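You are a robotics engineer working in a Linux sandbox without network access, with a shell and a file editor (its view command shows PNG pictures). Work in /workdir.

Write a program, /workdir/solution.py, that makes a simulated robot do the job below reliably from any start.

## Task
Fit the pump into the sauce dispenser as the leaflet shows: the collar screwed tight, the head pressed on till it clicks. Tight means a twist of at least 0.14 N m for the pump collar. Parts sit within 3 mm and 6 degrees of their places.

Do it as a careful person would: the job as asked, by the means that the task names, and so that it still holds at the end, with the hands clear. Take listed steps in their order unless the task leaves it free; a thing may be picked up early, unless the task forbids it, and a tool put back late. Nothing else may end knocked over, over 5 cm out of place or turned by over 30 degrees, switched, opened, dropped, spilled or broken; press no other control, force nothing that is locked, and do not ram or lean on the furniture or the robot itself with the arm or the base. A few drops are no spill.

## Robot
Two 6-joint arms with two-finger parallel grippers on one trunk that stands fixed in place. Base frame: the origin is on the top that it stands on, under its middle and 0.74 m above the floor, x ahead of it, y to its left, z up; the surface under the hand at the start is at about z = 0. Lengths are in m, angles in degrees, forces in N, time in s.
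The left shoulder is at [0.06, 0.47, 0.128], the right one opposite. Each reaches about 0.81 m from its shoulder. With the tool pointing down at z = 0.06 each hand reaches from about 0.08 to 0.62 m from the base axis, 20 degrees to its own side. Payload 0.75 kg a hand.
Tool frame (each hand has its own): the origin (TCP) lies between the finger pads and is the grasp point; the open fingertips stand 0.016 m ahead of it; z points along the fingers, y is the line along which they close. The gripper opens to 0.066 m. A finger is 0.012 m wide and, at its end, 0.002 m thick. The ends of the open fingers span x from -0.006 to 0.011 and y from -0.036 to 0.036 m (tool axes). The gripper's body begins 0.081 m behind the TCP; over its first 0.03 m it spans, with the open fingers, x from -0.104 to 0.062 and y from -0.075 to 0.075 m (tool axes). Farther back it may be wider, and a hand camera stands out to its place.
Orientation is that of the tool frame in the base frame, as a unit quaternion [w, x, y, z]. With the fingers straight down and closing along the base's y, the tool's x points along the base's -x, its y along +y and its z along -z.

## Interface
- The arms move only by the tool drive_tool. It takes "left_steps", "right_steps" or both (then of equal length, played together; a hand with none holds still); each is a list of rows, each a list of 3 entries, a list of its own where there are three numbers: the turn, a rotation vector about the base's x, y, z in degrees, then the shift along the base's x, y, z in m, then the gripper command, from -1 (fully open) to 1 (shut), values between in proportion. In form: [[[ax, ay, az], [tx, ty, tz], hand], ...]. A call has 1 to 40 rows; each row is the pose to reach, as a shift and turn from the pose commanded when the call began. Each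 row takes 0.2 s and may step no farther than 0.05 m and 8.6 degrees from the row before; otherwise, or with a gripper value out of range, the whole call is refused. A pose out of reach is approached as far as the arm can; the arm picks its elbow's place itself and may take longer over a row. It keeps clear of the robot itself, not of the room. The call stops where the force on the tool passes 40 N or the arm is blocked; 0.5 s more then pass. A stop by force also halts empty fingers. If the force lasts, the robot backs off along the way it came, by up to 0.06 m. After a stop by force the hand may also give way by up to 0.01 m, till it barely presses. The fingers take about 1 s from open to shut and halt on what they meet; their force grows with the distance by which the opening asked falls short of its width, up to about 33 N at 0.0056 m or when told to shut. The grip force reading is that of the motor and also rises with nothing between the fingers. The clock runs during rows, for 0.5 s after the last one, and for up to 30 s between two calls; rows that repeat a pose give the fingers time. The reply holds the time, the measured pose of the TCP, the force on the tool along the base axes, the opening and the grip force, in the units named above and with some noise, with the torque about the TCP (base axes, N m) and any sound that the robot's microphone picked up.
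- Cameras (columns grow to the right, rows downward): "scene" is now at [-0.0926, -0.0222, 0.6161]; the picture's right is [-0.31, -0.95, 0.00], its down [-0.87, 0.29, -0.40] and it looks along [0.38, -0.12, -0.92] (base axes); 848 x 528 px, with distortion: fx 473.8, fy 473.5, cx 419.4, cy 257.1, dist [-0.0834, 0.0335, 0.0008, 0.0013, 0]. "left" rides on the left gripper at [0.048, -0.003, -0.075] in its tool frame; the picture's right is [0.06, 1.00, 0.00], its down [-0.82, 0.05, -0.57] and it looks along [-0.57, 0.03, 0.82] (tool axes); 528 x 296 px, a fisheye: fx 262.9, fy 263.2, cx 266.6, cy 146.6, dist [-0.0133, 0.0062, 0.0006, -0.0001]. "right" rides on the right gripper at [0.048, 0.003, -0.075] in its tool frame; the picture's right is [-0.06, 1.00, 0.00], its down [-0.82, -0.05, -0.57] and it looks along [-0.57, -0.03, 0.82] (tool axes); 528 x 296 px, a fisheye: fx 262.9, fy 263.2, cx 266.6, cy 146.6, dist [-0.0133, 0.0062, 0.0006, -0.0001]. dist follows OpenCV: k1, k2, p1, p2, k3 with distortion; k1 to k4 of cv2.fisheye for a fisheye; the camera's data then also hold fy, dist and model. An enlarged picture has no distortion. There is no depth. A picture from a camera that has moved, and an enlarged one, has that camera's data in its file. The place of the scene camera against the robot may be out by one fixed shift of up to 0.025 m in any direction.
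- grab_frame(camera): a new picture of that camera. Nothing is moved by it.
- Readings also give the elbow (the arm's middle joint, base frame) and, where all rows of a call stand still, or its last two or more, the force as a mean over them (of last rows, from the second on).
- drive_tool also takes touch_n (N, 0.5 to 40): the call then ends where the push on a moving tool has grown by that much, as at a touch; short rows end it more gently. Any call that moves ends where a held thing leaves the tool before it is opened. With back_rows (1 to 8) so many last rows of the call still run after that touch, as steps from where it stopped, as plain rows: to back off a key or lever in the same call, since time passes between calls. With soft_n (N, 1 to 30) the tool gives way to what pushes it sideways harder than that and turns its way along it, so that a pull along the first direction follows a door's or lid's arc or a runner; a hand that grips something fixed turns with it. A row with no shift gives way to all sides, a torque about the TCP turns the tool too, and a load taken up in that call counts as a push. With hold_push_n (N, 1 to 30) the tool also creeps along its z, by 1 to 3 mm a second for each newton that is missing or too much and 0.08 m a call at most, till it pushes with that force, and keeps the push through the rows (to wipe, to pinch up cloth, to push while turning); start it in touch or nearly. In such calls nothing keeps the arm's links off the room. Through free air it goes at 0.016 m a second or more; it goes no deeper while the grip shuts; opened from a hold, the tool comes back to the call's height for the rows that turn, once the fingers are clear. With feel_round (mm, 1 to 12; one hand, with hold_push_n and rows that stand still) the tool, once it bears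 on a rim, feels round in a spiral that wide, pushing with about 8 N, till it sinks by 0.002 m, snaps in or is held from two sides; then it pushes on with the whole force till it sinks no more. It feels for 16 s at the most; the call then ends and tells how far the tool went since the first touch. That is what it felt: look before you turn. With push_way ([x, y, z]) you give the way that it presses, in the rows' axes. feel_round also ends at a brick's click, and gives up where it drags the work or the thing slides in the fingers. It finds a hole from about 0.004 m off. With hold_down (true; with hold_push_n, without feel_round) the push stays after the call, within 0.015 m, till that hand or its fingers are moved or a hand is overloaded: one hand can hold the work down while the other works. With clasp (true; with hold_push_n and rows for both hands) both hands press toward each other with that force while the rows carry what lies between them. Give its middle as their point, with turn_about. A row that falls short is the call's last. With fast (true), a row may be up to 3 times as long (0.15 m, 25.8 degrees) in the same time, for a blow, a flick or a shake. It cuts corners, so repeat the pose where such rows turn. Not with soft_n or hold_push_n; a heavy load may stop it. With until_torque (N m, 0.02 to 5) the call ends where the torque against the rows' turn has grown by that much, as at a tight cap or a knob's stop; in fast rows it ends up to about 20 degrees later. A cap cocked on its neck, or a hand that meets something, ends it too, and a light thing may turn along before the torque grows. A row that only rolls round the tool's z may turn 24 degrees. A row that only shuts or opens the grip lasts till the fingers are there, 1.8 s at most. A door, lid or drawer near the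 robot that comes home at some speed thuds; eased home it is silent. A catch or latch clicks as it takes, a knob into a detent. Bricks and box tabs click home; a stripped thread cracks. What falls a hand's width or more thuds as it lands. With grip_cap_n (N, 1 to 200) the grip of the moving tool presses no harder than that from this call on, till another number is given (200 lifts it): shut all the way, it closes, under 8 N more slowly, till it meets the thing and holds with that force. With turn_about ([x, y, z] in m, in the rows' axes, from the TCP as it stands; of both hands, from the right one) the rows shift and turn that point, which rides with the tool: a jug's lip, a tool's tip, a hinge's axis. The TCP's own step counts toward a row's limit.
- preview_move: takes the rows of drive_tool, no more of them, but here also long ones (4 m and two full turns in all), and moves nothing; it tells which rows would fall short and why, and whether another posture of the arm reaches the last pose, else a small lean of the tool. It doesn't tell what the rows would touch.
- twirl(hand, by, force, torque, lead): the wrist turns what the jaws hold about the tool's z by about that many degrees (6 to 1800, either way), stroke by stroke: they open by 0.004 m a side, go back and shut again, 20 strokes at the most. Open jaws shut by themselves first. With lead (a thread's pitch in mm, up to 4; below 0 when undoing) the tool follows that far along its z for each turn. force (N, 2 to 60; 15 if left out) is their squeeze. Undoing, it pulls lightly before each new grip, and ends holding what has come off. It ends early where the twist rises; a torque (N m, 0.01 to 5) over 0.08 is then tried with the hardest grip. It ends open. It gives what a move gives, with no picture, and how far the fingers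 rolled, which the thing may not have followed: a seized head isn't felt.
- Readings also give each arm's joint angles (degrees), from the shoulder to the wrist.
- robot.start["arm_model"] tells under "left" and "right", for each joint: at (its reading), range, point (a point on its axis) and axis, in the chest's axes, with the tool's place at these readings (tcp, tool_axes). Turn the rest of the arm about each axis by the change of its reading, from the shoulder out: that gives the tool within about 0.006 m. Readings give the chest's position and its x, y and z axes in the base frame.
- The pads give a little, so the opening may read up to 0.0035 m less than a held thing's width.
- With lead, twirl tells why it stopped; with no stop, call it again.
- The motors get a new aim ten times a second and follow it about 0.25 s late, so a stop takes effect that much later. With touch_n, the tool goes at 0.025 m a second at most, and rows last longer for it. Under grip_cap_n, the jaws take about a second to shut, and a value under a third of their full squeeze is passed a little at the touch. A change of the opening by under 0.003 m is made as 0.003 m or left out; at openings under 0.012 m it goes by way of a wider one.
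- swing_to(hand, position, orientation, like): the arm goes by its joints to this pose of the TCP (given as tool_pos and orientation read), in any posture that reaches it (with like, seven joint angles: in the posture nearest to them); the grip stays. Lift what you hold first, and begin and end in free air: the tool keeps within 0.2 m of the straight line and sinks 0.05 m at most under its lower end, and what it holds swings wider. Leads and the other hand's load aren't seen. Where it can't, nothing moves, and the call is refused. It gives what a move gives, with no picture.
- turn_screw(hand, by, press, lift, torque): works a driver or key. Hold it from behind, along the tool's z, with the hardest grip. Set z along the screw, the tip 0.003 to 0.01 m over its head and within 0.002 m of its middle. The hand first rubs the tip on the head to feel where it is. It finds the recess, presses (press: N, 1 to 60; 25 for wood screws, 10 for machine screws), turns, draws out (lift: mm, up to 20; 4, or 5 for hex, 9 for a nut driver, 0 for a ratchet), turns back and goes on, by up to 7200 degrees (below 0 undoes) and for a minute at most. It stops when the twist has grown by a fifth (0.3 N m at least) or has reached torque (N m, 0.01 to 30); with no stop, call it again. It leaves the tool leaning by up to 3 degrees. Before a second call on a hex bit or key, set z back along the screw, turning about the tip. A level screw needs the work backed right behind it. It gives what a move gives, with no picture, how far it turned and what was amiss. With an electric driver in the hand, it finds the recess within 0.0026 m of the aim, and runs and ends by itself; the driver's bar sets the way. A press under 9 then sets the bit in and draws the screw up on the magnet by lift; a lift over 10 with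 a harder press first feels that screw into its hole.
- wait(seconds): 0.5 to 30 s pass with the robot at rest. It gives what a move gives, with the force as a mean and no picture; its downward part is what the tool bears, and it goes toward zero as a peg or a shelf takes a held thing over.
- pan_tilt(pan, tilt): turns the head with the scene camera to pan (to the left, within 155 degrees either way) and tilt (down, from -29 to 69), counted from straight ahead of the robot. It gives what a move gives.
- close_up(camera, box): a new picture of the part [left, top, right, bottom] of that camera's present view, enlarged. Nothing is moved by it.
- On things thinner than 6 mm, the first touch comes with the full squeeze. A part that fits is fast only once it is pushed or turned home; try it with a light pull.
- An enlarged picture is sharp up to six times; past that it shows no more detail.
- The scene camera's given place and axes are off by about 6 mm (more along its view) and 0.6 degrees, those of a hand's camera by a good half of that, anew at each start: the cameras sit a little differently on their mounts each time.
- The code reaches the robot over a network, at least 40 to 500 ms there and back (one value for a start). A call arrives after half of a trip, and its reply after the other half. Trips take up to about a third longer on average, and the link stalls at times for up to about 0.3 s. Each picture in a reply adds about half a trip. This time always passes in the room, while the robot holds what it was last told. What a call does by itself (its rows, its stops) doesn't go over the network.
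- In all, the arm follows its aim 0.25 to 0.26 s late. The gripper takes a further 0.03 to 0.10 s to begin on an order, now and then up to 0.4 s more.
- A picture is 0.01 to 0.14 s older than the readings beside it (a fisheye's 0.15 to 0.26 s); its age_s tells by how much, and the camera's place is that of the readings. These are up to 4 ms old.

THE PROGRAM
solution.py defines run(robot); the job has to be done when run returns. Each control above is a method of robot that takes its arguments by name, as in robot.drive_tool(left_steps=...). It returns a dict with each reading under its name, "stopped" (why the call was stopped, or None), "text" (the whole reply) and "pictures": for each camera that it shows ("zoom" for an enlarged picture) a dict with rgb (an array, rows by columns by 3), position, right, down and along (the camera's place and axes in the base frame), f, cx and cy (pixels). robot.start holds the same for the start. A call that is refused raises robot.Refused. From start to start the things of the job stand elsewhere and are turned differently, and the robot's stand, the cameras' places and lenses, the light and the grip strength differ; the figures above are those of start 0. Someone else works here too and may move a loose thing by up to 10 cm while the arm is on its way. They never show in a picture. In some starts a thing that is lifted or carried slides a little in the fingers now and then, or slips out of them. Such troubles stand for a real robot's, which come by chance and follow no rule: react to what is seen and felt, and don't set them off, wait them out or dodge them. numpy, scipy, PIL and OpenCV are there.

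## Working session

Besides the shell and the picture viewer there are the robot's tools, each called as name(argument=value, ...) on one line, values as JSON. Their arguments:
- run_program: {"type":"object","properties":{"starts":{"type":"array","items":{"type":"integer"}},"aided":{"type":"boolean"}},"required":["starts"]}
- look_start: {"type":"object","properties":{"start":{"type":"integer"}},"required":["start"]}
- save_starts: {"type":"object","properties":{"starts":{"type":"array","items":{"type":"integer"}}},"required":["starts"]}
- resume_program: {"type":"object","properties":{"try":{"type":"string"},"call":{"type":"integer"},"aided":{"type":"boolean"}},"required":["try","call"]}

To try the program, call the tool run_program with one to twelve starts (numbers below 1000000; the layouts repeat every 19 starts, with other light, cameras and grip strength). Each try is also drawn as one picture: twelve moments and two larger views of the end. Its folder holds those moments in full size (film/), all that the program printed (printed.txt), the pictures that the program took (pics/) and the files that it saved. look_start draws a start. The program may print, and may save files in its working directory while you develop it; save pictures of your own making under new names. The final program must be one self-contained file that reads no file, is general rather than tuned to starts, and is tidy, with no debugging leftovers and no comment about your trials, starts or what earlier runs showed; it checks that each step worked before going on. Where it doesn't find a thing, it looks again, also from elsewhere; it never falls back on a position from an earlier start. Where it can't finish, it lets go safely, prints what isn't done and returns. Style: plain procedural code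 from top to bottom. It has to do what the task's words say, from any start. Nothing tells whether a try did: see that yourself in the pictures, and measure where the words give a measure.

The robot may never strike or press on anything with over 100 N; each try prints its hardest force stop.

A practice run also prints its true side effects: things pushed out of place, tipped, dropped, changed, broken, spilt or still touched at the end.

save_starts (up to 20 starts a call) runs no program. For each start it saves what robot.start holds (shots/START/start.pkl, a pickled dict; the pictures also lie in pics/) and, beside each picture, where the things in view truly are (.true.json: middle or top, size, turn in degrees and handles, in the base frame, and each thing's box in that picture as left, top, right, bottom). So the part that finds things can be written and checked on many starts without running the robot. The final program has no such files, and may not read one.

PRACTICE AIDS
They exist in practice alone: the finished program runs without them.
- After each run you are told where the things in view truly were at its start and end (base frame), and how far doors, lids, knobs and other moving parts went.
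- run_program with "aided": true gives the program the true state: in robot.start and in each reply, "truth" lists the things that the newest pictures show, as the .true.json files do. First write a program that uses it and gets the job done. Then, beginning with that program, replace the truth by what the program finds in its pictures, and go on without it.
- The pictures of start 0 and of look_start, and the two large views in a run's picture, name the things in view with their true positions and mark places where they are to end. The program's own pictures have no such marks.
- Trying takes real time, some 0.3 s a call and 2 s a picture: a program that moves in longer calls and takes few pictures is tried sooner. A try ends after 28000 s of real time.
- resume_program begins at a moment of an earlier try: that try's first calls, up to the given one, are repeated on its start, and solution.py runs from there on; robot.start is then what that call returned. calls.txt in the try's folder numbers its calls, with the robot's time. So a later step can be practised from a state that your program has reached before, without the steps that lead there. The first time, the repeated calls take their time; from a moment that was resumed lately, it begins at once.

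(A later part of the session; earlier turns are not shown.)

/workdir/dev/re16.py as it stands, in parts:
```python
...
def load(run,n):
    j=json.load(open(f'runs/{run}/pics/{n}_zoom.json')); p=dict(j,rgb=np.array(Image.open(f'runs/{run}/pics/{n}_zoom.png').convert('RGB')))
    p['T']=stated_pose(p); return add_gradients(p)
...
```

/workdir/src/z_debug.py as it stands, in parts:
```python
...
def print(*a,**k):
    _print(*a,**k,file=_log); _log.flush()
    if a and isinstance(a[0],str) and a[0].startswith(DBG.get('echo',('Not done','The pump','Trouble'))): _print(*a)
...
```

run_program(starts=[190,191,192,193,194,195,196,197,198,199])

```text
start 190: the program ran to its end; ended at 571 s after 382 calls; force stops 0; side effects: none; picture: runs/053_start190/film.png
truly, at the start (base frame, m): sauce dispenser middle [0.205, -0.024, 0.06], turned -114.0 degrees; pump barrel middle [0.296, 0.135, 0.056], turned -8.0 degrees; pump spring middle [0.136, 0.194, 0.046], turned -64.0 degrees; pump plunger middle [0.162, 0.14, 0.055], turned -64.0 degrees; pump collar middle [0.17, -0.195, 0.019], turned 84.0 degrees; pump head middle [0.075, -0.256, 0.012], turned -94.0 degrees; pump leaflet middle [0.469, 0.251, 0.133], turned -80.0 degrees; pump parts block middle [0.136, 0.194, 0.018], turned -64.0 degrees
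truly, at the end (base frame, m): sauce dispenser middle [0.205, -0.024, 0.06], turned -114.0 degrees; pump barrel middle [0.205, -0.023, 0.084], turned -15.0 degrees; pump spring middle [0.205, -0.024, 0.096], turned -74.0 degrees; pump plunger middle [0.205, -0.024, 0.145], turned -37.0 degrees; pump collar middle [0.205, -0.024, 0.125], turned 130.0 degrees; pump head middle [0.18, -0.012, 0.176], turned -114.0 degrees; pump leaflet middle [0.469, 0.251, 0.133], turned -80.0 degrees
The pump is fitted: the collar is tight and the head has clicked on.

start 191: the program ran to its end; ended at 587 s after 409 calls; force stops 0; side effects: none; picture: runs/053_start191/film.png
truly, at the start (base frame, m): sauce dispenser middle [0.321, 0.011, 0.06], turned -87.0 degrees; pump barrel middle [0.391, 0.254, 0.056], turned 174.0 degrees; pump spring middle [0.335, 0.194, 0.046], turned -105.0 degrees; pump plunger middle [0.32, 0.136, 0.055], turned -105.0 degrees; pump collar middle [0.197, -0.374, 0.019], turned 153.0 degrees; pump head middle [0.304, -0.121, 0.012], turned -43.0 degrees; pump parts block middle [0.335, 0.194, 0.018], turned -105.0 degrees; pump leaflet middle [0.601, 0.182, 0.133], turned -90.0 degrees
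truly, at the end (base frame, m): sauce dispenser middle [0.321, 0.011, 0.06], turned -88.0 degrees; pump barrel middle [0.322, 0.011, 0.084], turned 145.0 degrees; pump spring middle [0.323, 0.012, 0.096], turned -115.0 degrees; pump plunger middle [0.321, 0.011, 0.145], turned -103.0 degrees; pump collar middle [0.321, 0.011, 0.125], turned -57.0 degrees; pump head middle [0.294, 0.01, 0.177], turned -87.0 degrees; pump parts block middle [0.335, 0.195, 0.018], turned -105.0 degrees
The pump is fitted: the collar is tight and the head has clicked on.

start 192: the program ran to its end; ended at 660 s after 375 calls; force stops 0; side effects: none; picture: runs/053_start192/film.png
truly, at the start (base frame, m): sauce dispenser middle [0.156, -0.06, 0.06], turned 52.0 degrees; pump barrel middle [0.027, 0.114, 0.056], turned 105.0 degrees; pump spring middle [0.243, 0.188, 0.046], turned -92.0 degrees; pump plunger middle [0.241, 0.128, 0.055], turned -92.0 degrees; pump collar middle [0.34, -0.136, 0.019], turned 126.0 degrees; pump head middle [0.119, -0.252, 0.012], turned 74.0 degrees; pump leaflet middle [0.425, 0.28, 0.133], turned -98.0 degrees; pump parts block middle [0.243, 0.188, 0.018], turned -92.0 degrees
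truly, at the end (base frame, m): sauce dispenser middle [0.156, -0.06, 0.06], turned 52.0 degrees; pump spring middle [0.155, -0.06, 0.096], turned -93.0 degrees; pump plunger middle [0.157, -0.061, 0.145], turned -67.0 degrees; pump collar middle [0.156, -0.06, 0.125], turned 136.0 degrees; pump head middle [0.179, -0.077, 0.177], turned 53.0 degrees; pump leaflet middle [0.425, 0.28, 0.133], turned -98.0 degrees; pump parts block middle [0.243, 0.188, 0.018], turned -92.0 degrees
The pump is fitted: the collar is tight and the head has clicked on.

start 193: the program ran to its end; ended at 569 s after 392 calls; force stops 0; side effects: none; picture: runs/053_start193/film.png
truly, at the start (base frame, m): sauce dispenser middle [0.2, -0.08, 0.06], turned 157.0 degrees; pump barrel middle [0.296, 0.26, 0.056], turned 175.0 degrees; pump spring middle [0.309, 0.144, 0.046], turned -66.0 degrees; pump plunger middle [0.333, 0.089, 0.055], turned -66.0 degrees; pump collar middle [0.345, -0.256, 0.019], turned 42.0 degrees; pump head middle [0.356, -0.387, 0.012], turned -18.0 degrees; pump parts block middle [0.309, 0.144, 0.018], turned -66.0 degrees; pump leaflet middle [0.529, 0.182, 0.133], turned -98.0 degrees
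truly, at the end (base frame, m): sauce dispenser middle [0.2, -0.08, 0.06], turned 157.0 degrees; pump barrel middle [0.2, -0.081, 0.084], turned 154.0 degrees; pump spring middle [0.199, -0.081, 0.096], turned -103.0 degrees; pump plunger middle [0.2, -0.08, 0.145], turned -68.0 degrees; pump collar middle [0.2, -0.08, 0.125], turned 40.0 degrees; pump head middle [0.211, -0.055, 0.177], turned 157.0 degrees
The pump is fitted: the collar is tight and the head has clicked on.

start 194: the program ran to its end; ended at 543 s after 357 calls; force stops 0; side effects: none; picture: runs/053_start194/film.png
truly, at the start (base frame, m): sauce dispenser middle [0.322, -0.124, 0.06], turned -54.0 degrees; pump barrel middle [0.147, -0.048, 0.056], turned -130.0 degrees; pump spring middle [0.292, 0.213, 0.046], turned -84.0 degrees; pump plunger middle [0.299, 0.153, 0.055], turned -84.0 degrees; pump collar middle [0.163, -0.137, 0.019], turned 80.0 degrees; pump head middle [0.349, -0.313, 0.012], turned 90.0 degrees; pump parts block middle [0.292, 0.213, 0.018], turned -84.0 degrees; pump leaflet middle [0.517, 0.217, 0.133], turned -90.0 degrees
truly, at the end (base frame, m): sauce dispenser middle [0.322, -0.124, 0.06], turned -54.0 degrees; pump barrel middle [0.322, -0.124, 0.084], turned -153.0 degrees; pump spring middle [0.321, -0.124, 0.096], turned -71.0 degrees; pump plunger middle [0.322, -0.124, 0.145], turned -84.0 degrees; pump collar middle [0.322, -0.124, 0.125], turned 99.0 degrees; pump head middle [0.299, -0.139, 0.177], turned -55.0 degrees; pump parts block middle [0.292, 0.213, 0.018], turned -84.0 degrees; pump leaflet middle [0.517, 0.217, 0.133], turned -90.0 degrees
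The pump is fitted: the collar is tight and the head has clicked on.

start 195: the program ran to its end; ended at 547 s after 378 calls; force stops 0; side effects: none; picture: runs/053_start195/film.png
truly, at the start (base frame, m): sauce dispenser middle [0.224, -0.083, 0.06], turned 137.0 degrees; pump barrel middle [-0.096, 0.036, 0.056], turned 48.0 degrees; pump spring middle [0.11, 0.141, 0.046], turned -103.0 degrees; pump plunger middle [0.097, 0.082, 0.055], turned -103.0 degrees; pump collar middle [0.045, -0.269, 0.019], turned -178.0 degrees; pump head middle [-0.078, -0.105, 0.012], turned -152.0 degrees; pump leaflet middle [0.379, 0.275, 0.133], turned -96.0 degrees
truly, at the end (base frame, m): sauce dispenser middle [0.224, -0.083, 0.06], turned 137.0 degrees; pump spring middle [0.223, -0.084, 0.096], turned -124.0 degrees; pump plunger middle [0.224, -0.084, 0.145], turned -135.0 degrees; pump collar middle [0.224, -0.083, 0.125], turned 153.0 degrees; pump head middle [0.243, -0.064, 0.177], turned 137.0 degrees; pump leaflet middle [0.379, 0.275, 0.133], turned -96.0 degrees
The pump is fitted: the collar is tight and the head has clicked on.

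start 196: the program ran to its end; ended at 641 s after 433 calls; force stops 0; side effects: none; picture: runs/053_start196/film.png
truly, at the start (base frame, m): sauce dispenser middle [0.147, -0.078, 0.06], turned 164.0 degrees; pump barrel middle [0.151, 0.108, 0.056], turned 114.0 degrees; pump spring middle [0.074, 0.164, 0.046], turned -91.0 degrees; pump plunger middle [0.073, 0.104, 0.055], turned -91.0 degrees; pump collar middle [0.236, -0.221, 0.019], turned 71.0 degrees; pump head middle [0.03, -0.247, 0.012], turned -139.0 degrees; pump leaflet middle [0.387, 0.206, 0.133], turned -89.0 degrees
truly, at the end (base frame, m): sauce dispenser middle [0.147, -0.078, 0.06], turned 164.0 degrees; pump plunger middle [0.147, -0.079, 0.145], turned -74.0 degrees; pump collar middle [0.147, -0.078, 0.125], turned 39.0 degrees; pump head middle [0.155, -0.053, 0.176], turned 164.0 degrees; pump leaflet middle [0.387, 0.206, 0.133], turned -89.0 degrees
The pump is fitted: the collar is tight and the head has clicked on.

start 197: the program ran to its end; ended at 645 s after 412 calls; force stops 0; side effects: none; picture: runs/053_start197/film.png
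truly, at the start (base frame, m): sauce dispenser middle [0.367, 0.036, 0.06], turned -7.0 degrees; pump barrel middle [0.187, 0.454, 0.056], turned -32.0 degrees; pump spring middle [0.298, 0.238, 0.046], turned -93.0 degrees; pump plunger middle [0.295, 0.178, 0.055], turned -93.0 degrees; pump collar middle [0.536, -0.205, 0.019], turned -54.0 degrees; pump head middle [0.273, -0.135, 0.012], turned -119.0 degrees; pump parts block middle [0.298, 0.238, 0.018], turned -93.0 degrees; pump leaflet middle [0.58, 0.299, 0.133], turned -84.0 degrees
truly, at the end (base frame, m): sauce dispenser middle [0.367, 0.036, 0.06], turned -7.0 degrees; pump barrel middle [0.367, 0.036, 0.084], turned 157.0 degrees; pump spring middle [0.367, 0.036, 0.096], turned -88.0 degrees; pump plunger middle [0.367, 0.036, 0.145], turned -108.0 degrees; pump collar middle [0.367, 0.036, 0.125], turned -10.0 degrees; pump head middle [0.364, 0.009, 0.177], turned -6.0 degrees; pump parts block middle [0.297, 0.239, 0.018], turned -92.0 degrees; pump leaflet middle [0.58, 0.299, 0.133], turned -84.0 degrees
The pump is fitted: the collar is tight and the head has clicked on.

start 198: the program ran to its end; ended at 746 s after 442 calls; force stops 0; side effects: none; picture: runs/053_start198/film.png
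truly, at the start (base frame, m): sauce dispenser middle [0.355, 0.019, 0.06], turned 6.0 degrees; pump barrel middle [0.378, 0.216, 0.056], turned 52.0 degrees; pump spring middle [0.189, 0.153, 0.046], turned -80.0 degrees; pump plunger middle [0.199, 0.094, 0.055], turned -80.0 degrees; pump collar middle [0.236, -0.172, 0.019], turned -11.0 degrees; pump head middle [0.512, -0.186, 0.012], turned 76.0 degrees; pump parts block middle [0.189, 0.153, 0.018], turned -80.0 degrees; pump leaflet middle [0.556, 0.186, 0.133], turned -95.0 degrees
truly, at the end (base frame, m): sauce dispenser middle [0.355, 0.019, 0.06], turned 6.0 degrees; pump barrel middle [0.355, 0.019, 0.084], turned 44.0 degrees; pump spring middle [0.355, 0.018, 0.096], turned -121.0 degrees; pump plunger middle [0.355, 0.019, 0.145], turned -69.0 degrees; pump collar middle [0.355, 0.019, 0.125], turned -55.0 degrees; pump head middle [0.357, -0.008, 0.177], turned 5.0 degrees
The pump is fitted: the collar is tight and the head has clicked on.

start 199: the program ran to its end; ended at 546 s after 380 calls; force stops 0; side effects: none; picture: runs/053_start199/film.png
truly, at the start (base frame, m): sauce dispenser middle [0.158, -0.059, 0.06], turned -82.0 degrees; pump barrel middle [0.183, 0.064, 0.056], turned 100.0 degrees; pump spring middle [0.228, 0.219, 0.046], turned -96.0 degrees; pump plunger middle [0.222, 0.159, 0.055], turned -96.0 degrees; pump collar middle [0.306, 0.008, 0.019], turned -15.0 degrees; pump head middle [0.242, -0.189, 0.012], turned 92.0 degrees; pump leaflet middle [0.479, 0.212, 0.133], turned -84.0 degrees; pump parts block middle [0.228, 0.219, 0.018], turned -96.0 degrees
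truly, at the end (base frame, m): sauce dispenser middle [0.158, -0.059, 0.06], turned -82.0 degrees; pump barrel middle [0.158, -0.059, 0.084], turned 93.0 degrees; pump spring middle [0.156, -0.059, 0.096], turned -146.0 degrees; pump plunger middle [0.158, -0.059, 0.145], turned -128.0 degrees; pump collar middle [0.158, -0.059, 0.125], turned 21.0 degrees; pump head middle [0.13, -0.063, 0.177], turned -83.0 degrees; pump leaflet middle [0.479, 0.212, 0.133], turned -84.0 degrees; pump parts block middle [0.229, 0.219, 0.018], turned -96.0 degrees
The pump is fitted: the collar is tight and the head has clicked on.
```

```bash
cd /workdir && cmp solution.py bak/solution_053.py && cmp solution.py runs/053_start199/solution.py && echo unchanged
```

```text
unchanged
```

run_program(starts=[200,201,202,203,204,205,206,207,208,217])

```text
start 200: the program ran to its end; ended at 561 s after 357 calls; force stops 0; side effects: none; picture: runs/054_start200/film.png
truly, at the start (base frame, m): sauce dispenser middle [0.227, -0.015, 0.06], turned 89.0 degrees; pump barrel middle [0.099, 0.305, 0.056], turned -109.0 degrees; pump spring middle [0.146, 0.204, 0.046], turned -73.0 degrees; pump plunger middle [0.163, 0.146, 0.055], turned -73.0 degrees; pump collar middle [0.433, -0.099, 0.019], turned 45.0 degrees; pump head middle [0.152, -0.208, 0.012], turned -10.0 degrees; pump leaflet middle [0.395, 0.337, 0.133], turned -99.0 degrees; pump parts block middle [0.146, 0.204, 0.018], turned -73.0 degrees
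truly, at the end (base frame, m): sauce dispenser middle [0.227, -0.015, 0.06], turned 89.0 degrees; pump barrel middle [0.227, -0.016, 0.084], turned -114.0 degrees; pump spring middle [0.228, -0.017, 0.096], turned -38.0 degrees; pump plunger middle [0.227, -0.016, 0.145], turned -47.0 degrees; pump collar middle [0.227, -0.015, 0.125], turned 69.0 degrees; pump head middle [0.255, -0.017, 0.177], turned 88.0 degrees; pump leaflet middle [0.395, 0.337, 0.133], turned -99.0 degrees
The pump is fitted: the collar is tight and the head has clicked on.

start 201: the program ran to its end; ended at 602 s after 352 calls; force stops 0; side effects: none; picture: runs/054_start201/film.png
truly, at the start (base frame, m): sauce dispenser middle [0.235, 0.014, 0.06], turned -85.0 degrees; pump barrel middle [0.068, 0.157, 0.056], turned -156.0 degrees; pump spring middle [0.277, 0.223, 0.046], turned -101.0 degrees; pump plunger middle [0.265, 0.165, 0.055], turned -101.0 degrees; pump collar middle [0.377, -0.057, 0.019], turned -116.0 degrees; pump head middle [0.245, -0.233, 0.012], turned 102.0 degrees; pump parts block middle [0.277, 0.223, 0.018], turned -101.0 degrees; pump leaflet middle [0.468, 0.319, 0.133], turned -96.0 degrees
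truly, at the end (base frame, m): sauce dispenser middle [0.234, 0.014, 0.06], turned -85.0 degrees; pump barrel middle [0.235, 0.013, 0.084], turned -136.0 degrees; pump spring middle [0.236, 0.012, 0.096], turned -108.0 degrees; pump plunger middle [0.235, 0.013, 0.145], turned -100.0 degrees; pump collar middle [0.234, 0.014, 0.125], turned 160.0 degrees; pump head middle [0.207, 0.011, 0.176], turned -86.0 degrees; pump leaflet middle [0.468, 0.319, 0.133], turned -96.0 degrees; pump parts block middle [0.274, 0.225, 0.018], turned -102.0 degrees
The pump is fitted: the collar is tight and the head has clicked on.

start 202: the program ran to its end; ended at 533 s after 363 calls; force stops 0; side effects: none; picture: runs/054_start202/film.png
truly, at the start (base frame, m): sauce dispenser middle [0.157, -0.085, 0.06], turned 86.0 degrees; pump barrel middle [0.059, 0.182, 0.056], turned -16.0 degrees; pump spring middle [0.229, 0.122, 0.046], turned -69.0 degrees; pump plunger middle [0.25, 0.066, 0.055], turned -69.0 degrees; pump collar middle [0.077, -0.329, 0.019], turned -62.0 degrees; pump head middle [0.212, -0.21, 0.012], turned -82.0 degrees; pump leaflet middle [0.436, 0.181, 0.133], turned -91.0 degrees
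truly, at the end (base frame, m): sauce dispenser middle [0.157, -0.085, 0.06], turned 86.0 degrees; pump spring middle [0.155, -0.085, 0.096], turned -100.0 degrees; pump plunger middle [0.157, -0.084, 0.145], turned -80.0 degrees; pump collar middle [0.157, -0.085, 0.125], turned -23.0 degrees; pump head middle [0.184, -0.087, 0.176], turned 85.0 degrees; pump leaflet middle [0.436, 0.181, 0.133], turned -91.0 degrees
Trouble: the collar has been moved.
The pump is fitted: the collar is tight and the head has clicked on.

start 203: the program ran to its end; ended at 635 s after 369 calls; force stops 0; side effects: none; picture: runs/054_start203/film.png
truly, at the start (base frame, m): sauce dispenser middle [0.396, -0.06, 0.06], turned -170.0 degrees; pump barrel middle [0.223, -0.021, 0.056], turned -135.0 degrees; pump spring middle [0.347, 0.191, 0.046], turned -68.0 degrees; pump plunger middle [0.369, 0.136, 0.055], turned -68.0 degrees; pump collar middle [0.533, -0.12, 0.019], turned 170.0 degrees; pump head middle [0.245, -0.405, 0.012], turned -56.0 degrees; pump parts block middle [0.347, 0.191, 0.018], turned -68.0 degrees; pump leaflet middle [0.577, 0.265, 0.133], turned -91.0 degrees
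truly, at the end (base frame, m): sauce dispenser middle [0.397, -0.06, 0.06], turned -169.0 degrees; pump barrel middle [0.397, -0.06, 0.084], turned -170.0 degrees; pump spring middle [0.398, -0.059, 0.096], turned -117.0 degrees; pump plunger middle [0.397, -0.06, 0.145], turned -109.0 degrees; pump collar middle [0.229, 0.005, 0.019], turned 124.0 degrees; pump head middle [0.245, -0.405, 0.012], turned -56.0 degrees; pump parts block middle [0.347, 0.192, 0.018], turned -68.0 degrees; pump leaflet middle [0.577, 0.265, 0.133], turned -91.0 degrees
Trouble: the part can't be centred.
Trouble: the hand can't get to the dispenser.
Trouble: the hand can't get to the dispenser.
Trouble: the hand can't get to the dispenser.
Trouble: the hand can't get to the dispenser.
Trouble: the hand can't get to the dispenser.
Trouble: the right hand can't get out of the way.
Trouble: the right hand can't get out of the way.
Trouble: the right hand can't get out of the way.
Trouble: the right hand can't get out of the way.
Trouble: the collar has slipped out of the fingers.
Trouble: the right hand can't get out of the way.
Not done: putting the collar on, screwing the collar tight, pressing the head on, clearing the hands.

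start 204: the program ran to its end; ended at 571 s after 359 calls; force stops 0; side effects: none; picture: runs/054_start204/film.png
truly, at the start (base frame, m): sauce dispenser middle [0.354, -0.116, 0.06], turned 165.0 degrees; pump barrel middle [0.179, 0.088, 0.056], turned 138.0 degrees; pump spring middle [0.424, 0.136, 0.046], turned -70.0 degrees; pump plunger middle [0.445, 0.079, 0.055], turned -70.0 degrees; pump collar middle [0.16, -0.19, 0.019], turned 34.0 degrees; pump head middle [0.459, -0.338, 0.012], turned 154.0 degrees; pump parts block middle [0.424, 0.136, 0.018], turned -70.0 degrees; pump leaflet middle [0.661, 0.126, 0.133], turned -90.0 degrees
truly, at the end (base frame, m): sauce dispenser middle [0.354, -0.116, 0.06], turned 165.0 degrees; pump barrel middle [0.354, -0.116, 0.084], turned 108.0 degrees; pump spring middle [0.355, -0.118, 0.096], turned -51.0 degrees; pump plunger middle [0.354, -0.117, 0.145], turned -102.0 degrees; pump collar middle [0.354, -0.116, 0.125], turned -3.0 degrees; pump head middle [0.361, -0.09, 0.176], turned 166.0 degrees
The pump is fitted: the collar is tight and the head has clicked on.

start 205: the program ran to its end; ended at 632 s after 373 calls; force stops 0; side effects: none; picture: runs/054_start205/film.png
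truly, at the start (base frame, m): sauce dispenser middle [0.237, -0.032, 0.06], turned -92.0 degrees; pump barrel middle [0.214, 0.145, 0.056], turned -131.0 degrees; pump spring middle [0.304, 0.164, 0.046], turned -98.0 degrees; pump plunger middle [0.295, 0.105, 0.055], turned -98.0 degrees; pump collar middle [0.393, -0.116, 0.019], turned -155.0 degrees; pump head middle [0.382, -0.299, 0.012], turned -126.0 degrees; pump leaflet middle [0.488, 0.195, 0.133], turned -93.0 degrees; pump parts block middle [0.304, 0.164, 0.018], turned -98.0 degrees
truly, at the end (base frame, m): sauce dispenser middle [0.237, -0.032, 0.06], turned -92.0 degrees; pump barrel middle [0.237, -0.032, 0.084], turned -148.0 degrees; pump spring middle [0.238, -0.033, 0.096], turned -111.0 degrees; pump plunger middle [0.237, -0.032, 0.145], turned -120.0 degrees; pump collar middle [0.237, -0.032, 0.125], turned 165.0 degrees; pump head middle [0.21, -0.031, 0.177], turned -92.0 degrees; pump leaflet middle [0.488, 0.195, 0.133], turned -93.0 degrees
The pump is fitted: the collar is tight and the head has clicked on.

start 206: the program ran to its end; ended at 640 s after 389 calls; force stops 0; side effects: none; picture: runs/054_start206/film.png
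truly, at the start (base frame, m): sauce dispenser middle [0.23, -0.032, 0.06], turned -122.0 degrees; pump barrel middle [0.328, 0.263, 0.056], turned 105.0 degrees; pump spring middle [0.248, 0.191, 0.046], turned -87.0 degrees; pump plunger middle [0.25, 0.131, 0.055], turned -87.0 degrees; pump collar middle [0.328, -0.2, 0.019], turned 166.0 degrees; pump head middle [0.174, -0.347, 0.012], turned 140.0 degrees; pump parts block middle [0.248, 0.191, 0.018], turned -87.0 degrees; pump leaflet middle [0.525, 0.25, 0.133], turned -81.0 degrees
truly, at the end (base frame, m): sauce dispenser middle [0.23, -0.032, 0.06], turned -122.0 degrees; pump barrel middle [0.23, -0.032, 0.084], turned 80.0 degrees; pump spring middle [0.23, -0.031, 0.096], turned -92.0 degrees; pump plunger middle [0.23, -0.032, 0.145], turned -90.0 degrees; pump collar middle [0.23, -0.032, 0.125], turned 155.0 degrees; pump head middle [0.206, -0.018, 0.177], turned -121.0 degrees; pump leaflet middle [0.525, 0.25, 0.133], turned -81.0 degrees; pump parts block middle [0.247, 0.191, 0.018], turned -87.0 degrees
The pump is fitted: the collar is tight and the head has clicked on.

start 207: the program ran to its end; ended at 734 s after 399 calls; force stops 0; side effects: none; picture: runs/054_start207/film.png
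truly, at the start (base frame, m): sauce dispenser middle [0.273, -0.053, 0.06], turned 76.0 degrees; pump barrel middle [0.26, 0.201, 0.056], turned 154.0 degrees; pump spring middle [0.132, 0.172, 0.046], turned -59.0 degrees; pump plunger middle [0.163, 0.121, 0.055], turned -59.0 degrees; pump collar middle [0.078, -0.145, 0.019], turned -14.0 degrees; pump head middle [0.268, -0.263, 0.012], turned -28.0 degrees; pump leaflet middle [0.467, 0.26, 0.133], turned -86.0 degrees; pump parts block middle [0.132, 0.172, 0.018], turned -59.0 degrees
truly, at the end (base frame, m): sauce dispenser middle [0.273, -0.053, 0.06], turned 76.0 degrees; pump barrel middle [0.273, -0.053, 0.084], turned 139.0 degrees; pump spring middle [0.273, -0.054, 0.096], turned -54.0 degrees; pump plunger middle [0.273, -0.053, 0.145], turned -75.0 degrees; pump collar middle [0.273, -0.053, 0.125], turned -21.0 degrees; pump head middle [0.3, -0.059, 0.177], turned 76.0 degrees; pump leaflet middle [0.467, 0.26, 0.133], turned -86.0 degrees
The pump is fitted: the collar is tight and the head has clicked on.

start 208: the program ran to its end; ended at 685 s after 372 calls; force stops 0; side effects: none; picture: runs/054_start208/film.png
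truly, at the start (base frame, m): sauce dispenser middle [0.175, 0.034, 0.06], turned -92.0 degrees; pump barrel middle [0.265, 0.351, 0.056], turned 137.0 degrees; pump spring middle [0.297, 0.25, 0.046], turned -99.0 degrees; pump plunger middle [0.287, 0.191, 0.055], turned -99.0 degrees; pump collar middle [0.198, -0.098, 0.019], turned 88.0 degrees; pump head middle [0.421, -0.204, 0.012], turned 21.0 degrees; pump parts block middle [0.297, 0.25, 0.018], turned -99.0 degrees; pump leaflet middle [0.477, 0.264, 0.133], turned -95.0 degrees
truly, at the end (base frame, m): sauce dispenser middle [0.175, 0.034, 0.06], turned -92.0 degrees; pump barrel middle [0.174, 0.033, 0.084], turned 86.0 degrees; pump spring middle [0.174, 0.032, 0.096], turned -110.0 degrees; pump plunger middle [0.174, 0.033, 0.145], turned -123.0 degrees; pump collar middle [0.175, 0.034, 0.125], turned 49.0 degrees; pump head middle [0.147, 0.034, 0.177], turned -91.0 degrees; pump leaflet middle [0.477, 0.264, 0.133], turned -95.0 degrees; pump parts block middle [0.296, 0.251, 0.018], turned -99.0 degrees
The pump is fitted: the collar is tight and the head has clicked on.

start 217: the program ran to its end; ended at 818 s after 429 calls; force stops 0; side effects: none; picture: runs/054_start217/film.png
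truly, at the start (base frame, m): sauce dispenser middle [0.355, 0.019, 0.06], turned 6.0 degrees; pump barrel middle [0.378, 0.216, 0.056], turned 52.0 degrees; pump spring middle [0.189, 0.153, 0.046], turned -80.0 degrees; pump plunger middle [0.199, 0.094, 0.055], turned -80.0 degrees; pump collar middle [0.236, -0.172, 0.019], turned -11.0 degrees; pump head middle [0.512, -0.186, 0.012], turned 76.0 degrees; pump parts block middle [0.189, 0.153, 0.018], turned -80.0 degrees; pump leaflet middle [0.556, 0.187, 0.133], turned -95.0 degrees
truly, at the end (base frame, m): sauce dispenser middle [0.355, 0.019, 0.06], turned 6.0 degrees; pump barrel middle [0.355, 0.019, 0.084], turned 44.0 degrees; pump spring middle [0.356, 0.02, 0.096], turned -107.0 degrees; pump plunger middle [0.355, 0.019, 0.145], turned -71.0 degrees; pump collar middle [0.355, 0.019, 0.125], turned -61.0 degrees; pump head middle [0.357, -0.008, 0.177], turned 5.0 degrees
The pump is fitted: the collar is tight and the head has clicked on.
```

View /workdir/runs/054_start203/film.png

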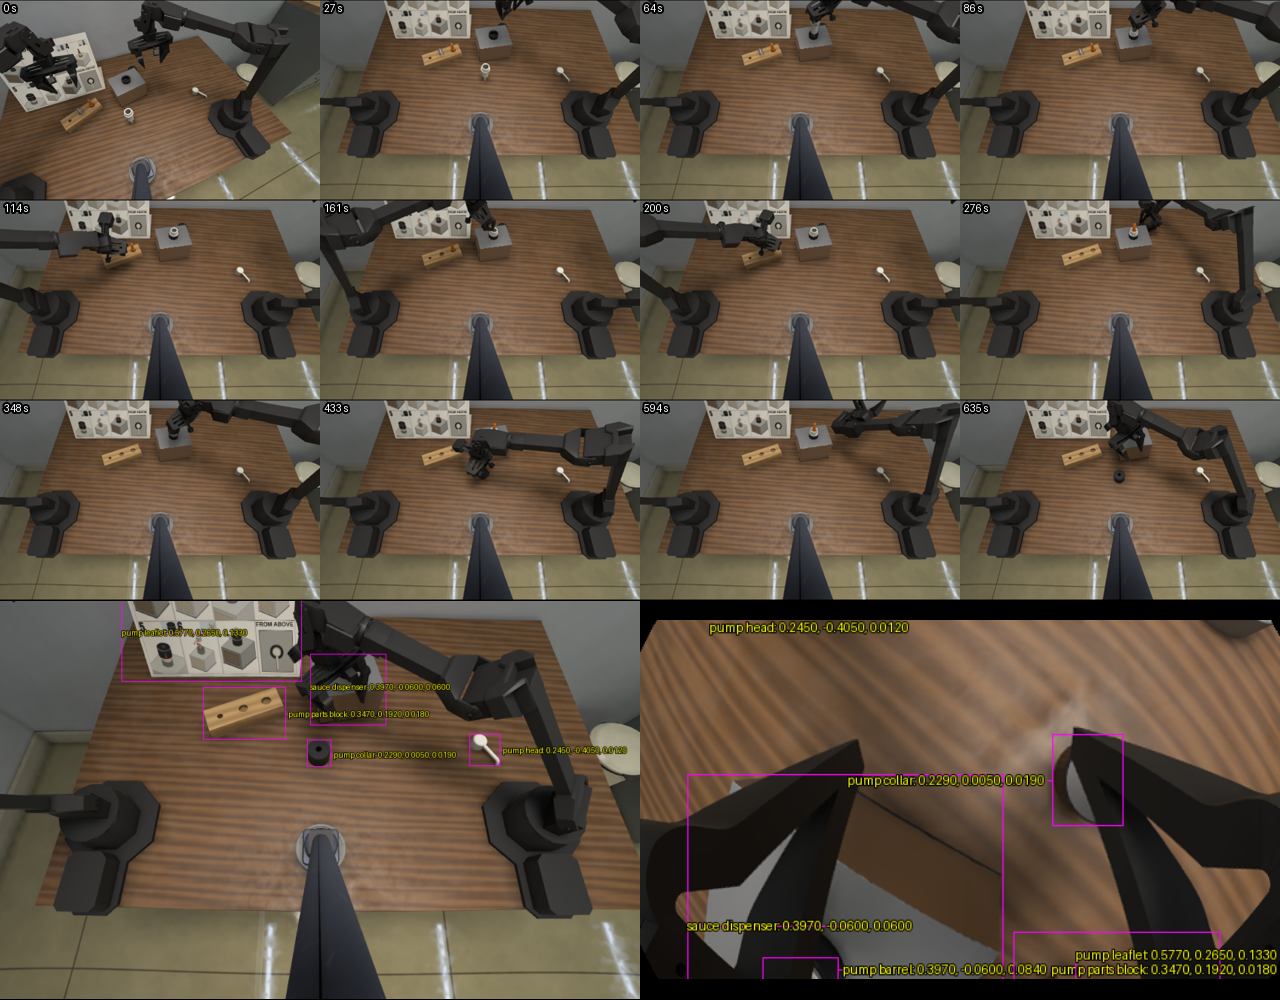

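```bash
cd /workdir; awk '{printf "%s:%s:%s ", $1, int($2), substr($4,1,2)}' runs/054_start203/calls.txt | tr ' ' '\n' | tail -175 | tr '\n' ' '; echo; ls runs/054_start203/pics | grep png | tail -45 | sed 's/_zoom.png//' | tr '\n' ' '; ls runs/054_start203/film
```

```text
195:305:dr 196:306:dr 197:307:dr 198:309:dr 199:309:cl 200:313:dr 201:314:dr 202:315:dr 203:316:dr 204:318:dr 205:319:dr 206:319:cl 207:322:dr 208:324:dr 209:325:dr 210:326:dr 211:328:dr 212:329:dr 213:329:cl 214:332:dr 215:334:dr 216:335:dr 217:336:dr 218:337:dr 219:339:dr 220:339:cl 221:342:dr 222:343:dr 223:345:dr 224:346:dr 225:347:dr 226:349:dr 227:349:cl 228:352:dr 229:353:dr 230:354:dr 231:356:dr 232:357:dr 233:358:dr 234:359:cl 235:362:dr 236:363:dr 237:365:dr 238:369:dr 239:371:dr 240:371:cl 241:372:cl 242:373:cl 243:374:cl 244:375:cl 245:379:dr 246:382:dr 247:383:dr 248:385:dr 249:386:dr 250:387:dr 251:388:dr 252:389:dr 253:393:dr 254:396:dr 255:397:cl 256:397:cl 257:398:cl 258:399:cl 259:400:cl 260:406:dr 261:409:dr 262:410:dr 263:412:dr 264:416:dr 265:418:dr 266:418:cl 267:419:cl 268:420:cl 269:422:cl 270:423:cl 271:430:dr 272:433:dr 273:436:dr 274:438:dr 275:441:dr 276:443:dr 277:448:dr 278:449:dr 279:451:dr 280:452:dr 281:453:dr 282:454:dr 283:456:dr 284:457:dr 285:461:dr 286:466:dr 287:466:cl 288:467:cl 289:468:cl 290:469:cl 291:471:cl 292:476:dr 293:480:dr 294:481:dr 295:482:dr 296:484:dr 297:485:dr 298:486:dr 299:487:dr 300:491:dr 301:497:dr 302:497:cl 303:498:cl 304:498:cl 305:500:cl 306:501:cl 307:507:dr 308:512:dr 309:513:dr 310:514:dr 311:515:dr 312:516:dr 313:517:dr 314:518:dr 315:525:dr 316:527:dr 317:528:dr 318:529:dr 319:532:dr 320:534:dr 321:535:dr 322:537:dr 323:538:dr 324:539:dr 325:541:dr 326:542:dr 327:543:dr 328:545:dr 329:546:dr 330:548:dr 331:549:dr 332:550:dr 333:552:dr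 334:558:dr 335:559:dr 336:561:dr 337:562:dr 338:563:dr 339:566:dr 340:573:dr 341:574:dr 342:578:dr 343:580:dr 344:581:dr 345:583:dr 346:585:dr 347:586:dr 348:587:dr 349:589:dr 350:590:dr 351:591:dr 352:593:dr 353:594:dr 354:596:dr 355:599:dr 356:601:dr 357:610:dr 358:612:dr 359:617:dr 360:621:dr 361:624:dr 362:626:dr 363:627:dr 364:628:dr 365:630:dr 366:631:dr 367:632:dr 368:633:dr 369:634:dr 
183 184 186 187 189 190 191 192 193 197 205 213 217 220 234 242 249 257 265 272 279 280 281 282 283 295 296 297 298 299 307 308 309 310 311 330 331 332 333 334 346 347 348 349 350 00_0s.png
01_27s.png
02_64s.png
03_86s.png
04_114s.png
05_161s.png
06_200s.png
07_276s.png
08_348s.png
09_433s.png
10_594s.png
11_635s.png
```

```bash
cd /workdir && cat > solution.py <<'E'
def run(robot):
    s = robot.start
    print(s["right_tool_pos"], s["right_orientation"], s["right_joint angles"], s["right_contact_force"], s.get("stopped"))
    print([(k, v) for k, v in s.items() if "reach" in k or "short" in k or "joints" in k])
    r = robot.drive_tool(right_steps=[[[0, 0, 0], [0, 0, 0], 1.0]] * 3)
    print(r["right_tool_pos"], r["right_joint angles"], [(k, v) for k, v in r.items() if "reach" in k])
E
```

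```text
(no output)
```

resume_program(try="054_start203", call=237)

```text
start 203: the program ran to its end; ended at 367 s after 1 calls; force stops 0; side effects: sp collar is still touched; picture: runs/055_start203/film.png
truly, at the start (base frame, m): sauce dispenser middle [0.396, -0.06, 0.06], turned -170.0 degrees; pump barrel middle [0.223, -0.021, 0.056], turned -135.0 degrees; pump spring middle [0.347, 0.191, 0.046], turned -68.0 degrees; pump plunger middle [0.369, 0.136, 0.055], turned -68.0 degrees; pump collar middle [0.533, -0.12, 0.019], turned 170.0 degrees; pump head middle [0.245, -0.405, 0.012], turned -56.0 degrees; pump parts block middle [0.347, 0.191, 0.018], turned -68.0 degrees; pump leaflet middle [0.577, 0.265, 0.133], turned -91.0 degrees
truly, at the end (base frame, m): sauce dispenser middle [0.396, -0.06, 0.06], turned -170.0 degrees; pump barrel middle [0.396, -0.059, 0.084], turned -170.0 degrees; pump spring middle [0.397, -0.059, 0.096], turned -118.0 degrees; pump plunger middle [0.396, -0.059, 0.145], turned -110.0 degrees; pump collar middle [0.397, -0.059, 0.213], turned 100.0 degrees; pump head middle [0.245, -0.405, 0.012], turned -56.0 degrees; pump parts block middle [0.347, 0.192, 0.018], turned -68.0 degrees; pump leaflet middle [0.577, 0.265, 0.133], turned -91.0 degrees
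[0.395, -0.0662, 0.2197] [0.245, -0.32, 0.911, 0.089] [52.9, 13.4, 0.0, 79.2, -8.1, 58.3, 16.7] [9.6, 12.6, 2.8] None
[("right joints allow a turn about the tool's z of", [150.0, -190.0])]
[0.3949, -0.0663, 0.2198] [52.9, 13.3, 0.0, 79.3, -8.1, 58.3, 16.7] []
```

resume_program(try="054_start203", call=239)

```text
start 203: the program ran to its end; ended at 373 s after 1 calls; force stops 0; side effects: sp collar is still touched; picture: runs/056_start203/film.png
truly, at the start (base frame, m): sauce dispenser middle [0.396, -0.06, 0.06], turned -170.0 degrees; pump barrel middle [0.223, -0.021, 0.056], turned -135.0 degrees; pump spring middle [0.347, 0.191, 0.046], turned -68.0 degrees; pump plunger middle [0.369, 0.136, 0.055], turned -68.0 degrees; pump collar middle [0.533, -0.12, 0.019], turned 170.0 degrees; pump head middle [0.245, -0.405, 0.012], turned -56.0 degrees; pump parts block middle [0.347, 0.191, 0.018], turned -68.0 degrees; pump leaflet middle [0.577, 0.265, 0.133], turned -91.0 degrees
truly, at the end (base frame, m): sauce dispenser middle [0.396, -0.06, 0.06], turned -170.0 degrees; pump barrel middle [0.396, -0.059, 0.084], turned -170.0 degrees; pump plunger middle [0.396, -0.059, 0.145], turned -110.0 degrees; pump collar middle [0.294, -0.464, 0.336], turned 56.0 degrees; pump head middle [0.245, -0.405, 0.012], turned -56.0 degrees; pump leaflet middle [0.577, 0.265, 0.133], turned -91.0 degrees
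[0.2974, -0.4693, 0.3461] [-0.132, 0.088, 0.945, 0.286] [-21.9, -9.8, 0.0, 85.7, 33.3, 125.3, 3.2] [-6.2, 3.3, -7.1] None
[("right joints allow a turn about the tool's z of", [170.0, -170.0])]
[0.2974, -0.4694, 0.3462] [-21.9, -9.7, 0.0, 85.7, 33.3, 125.3, 3.2] []
```

```bash
cd /workdir && cp bak/solution_053.py solution.py && echo restored
```

```text
restored
```

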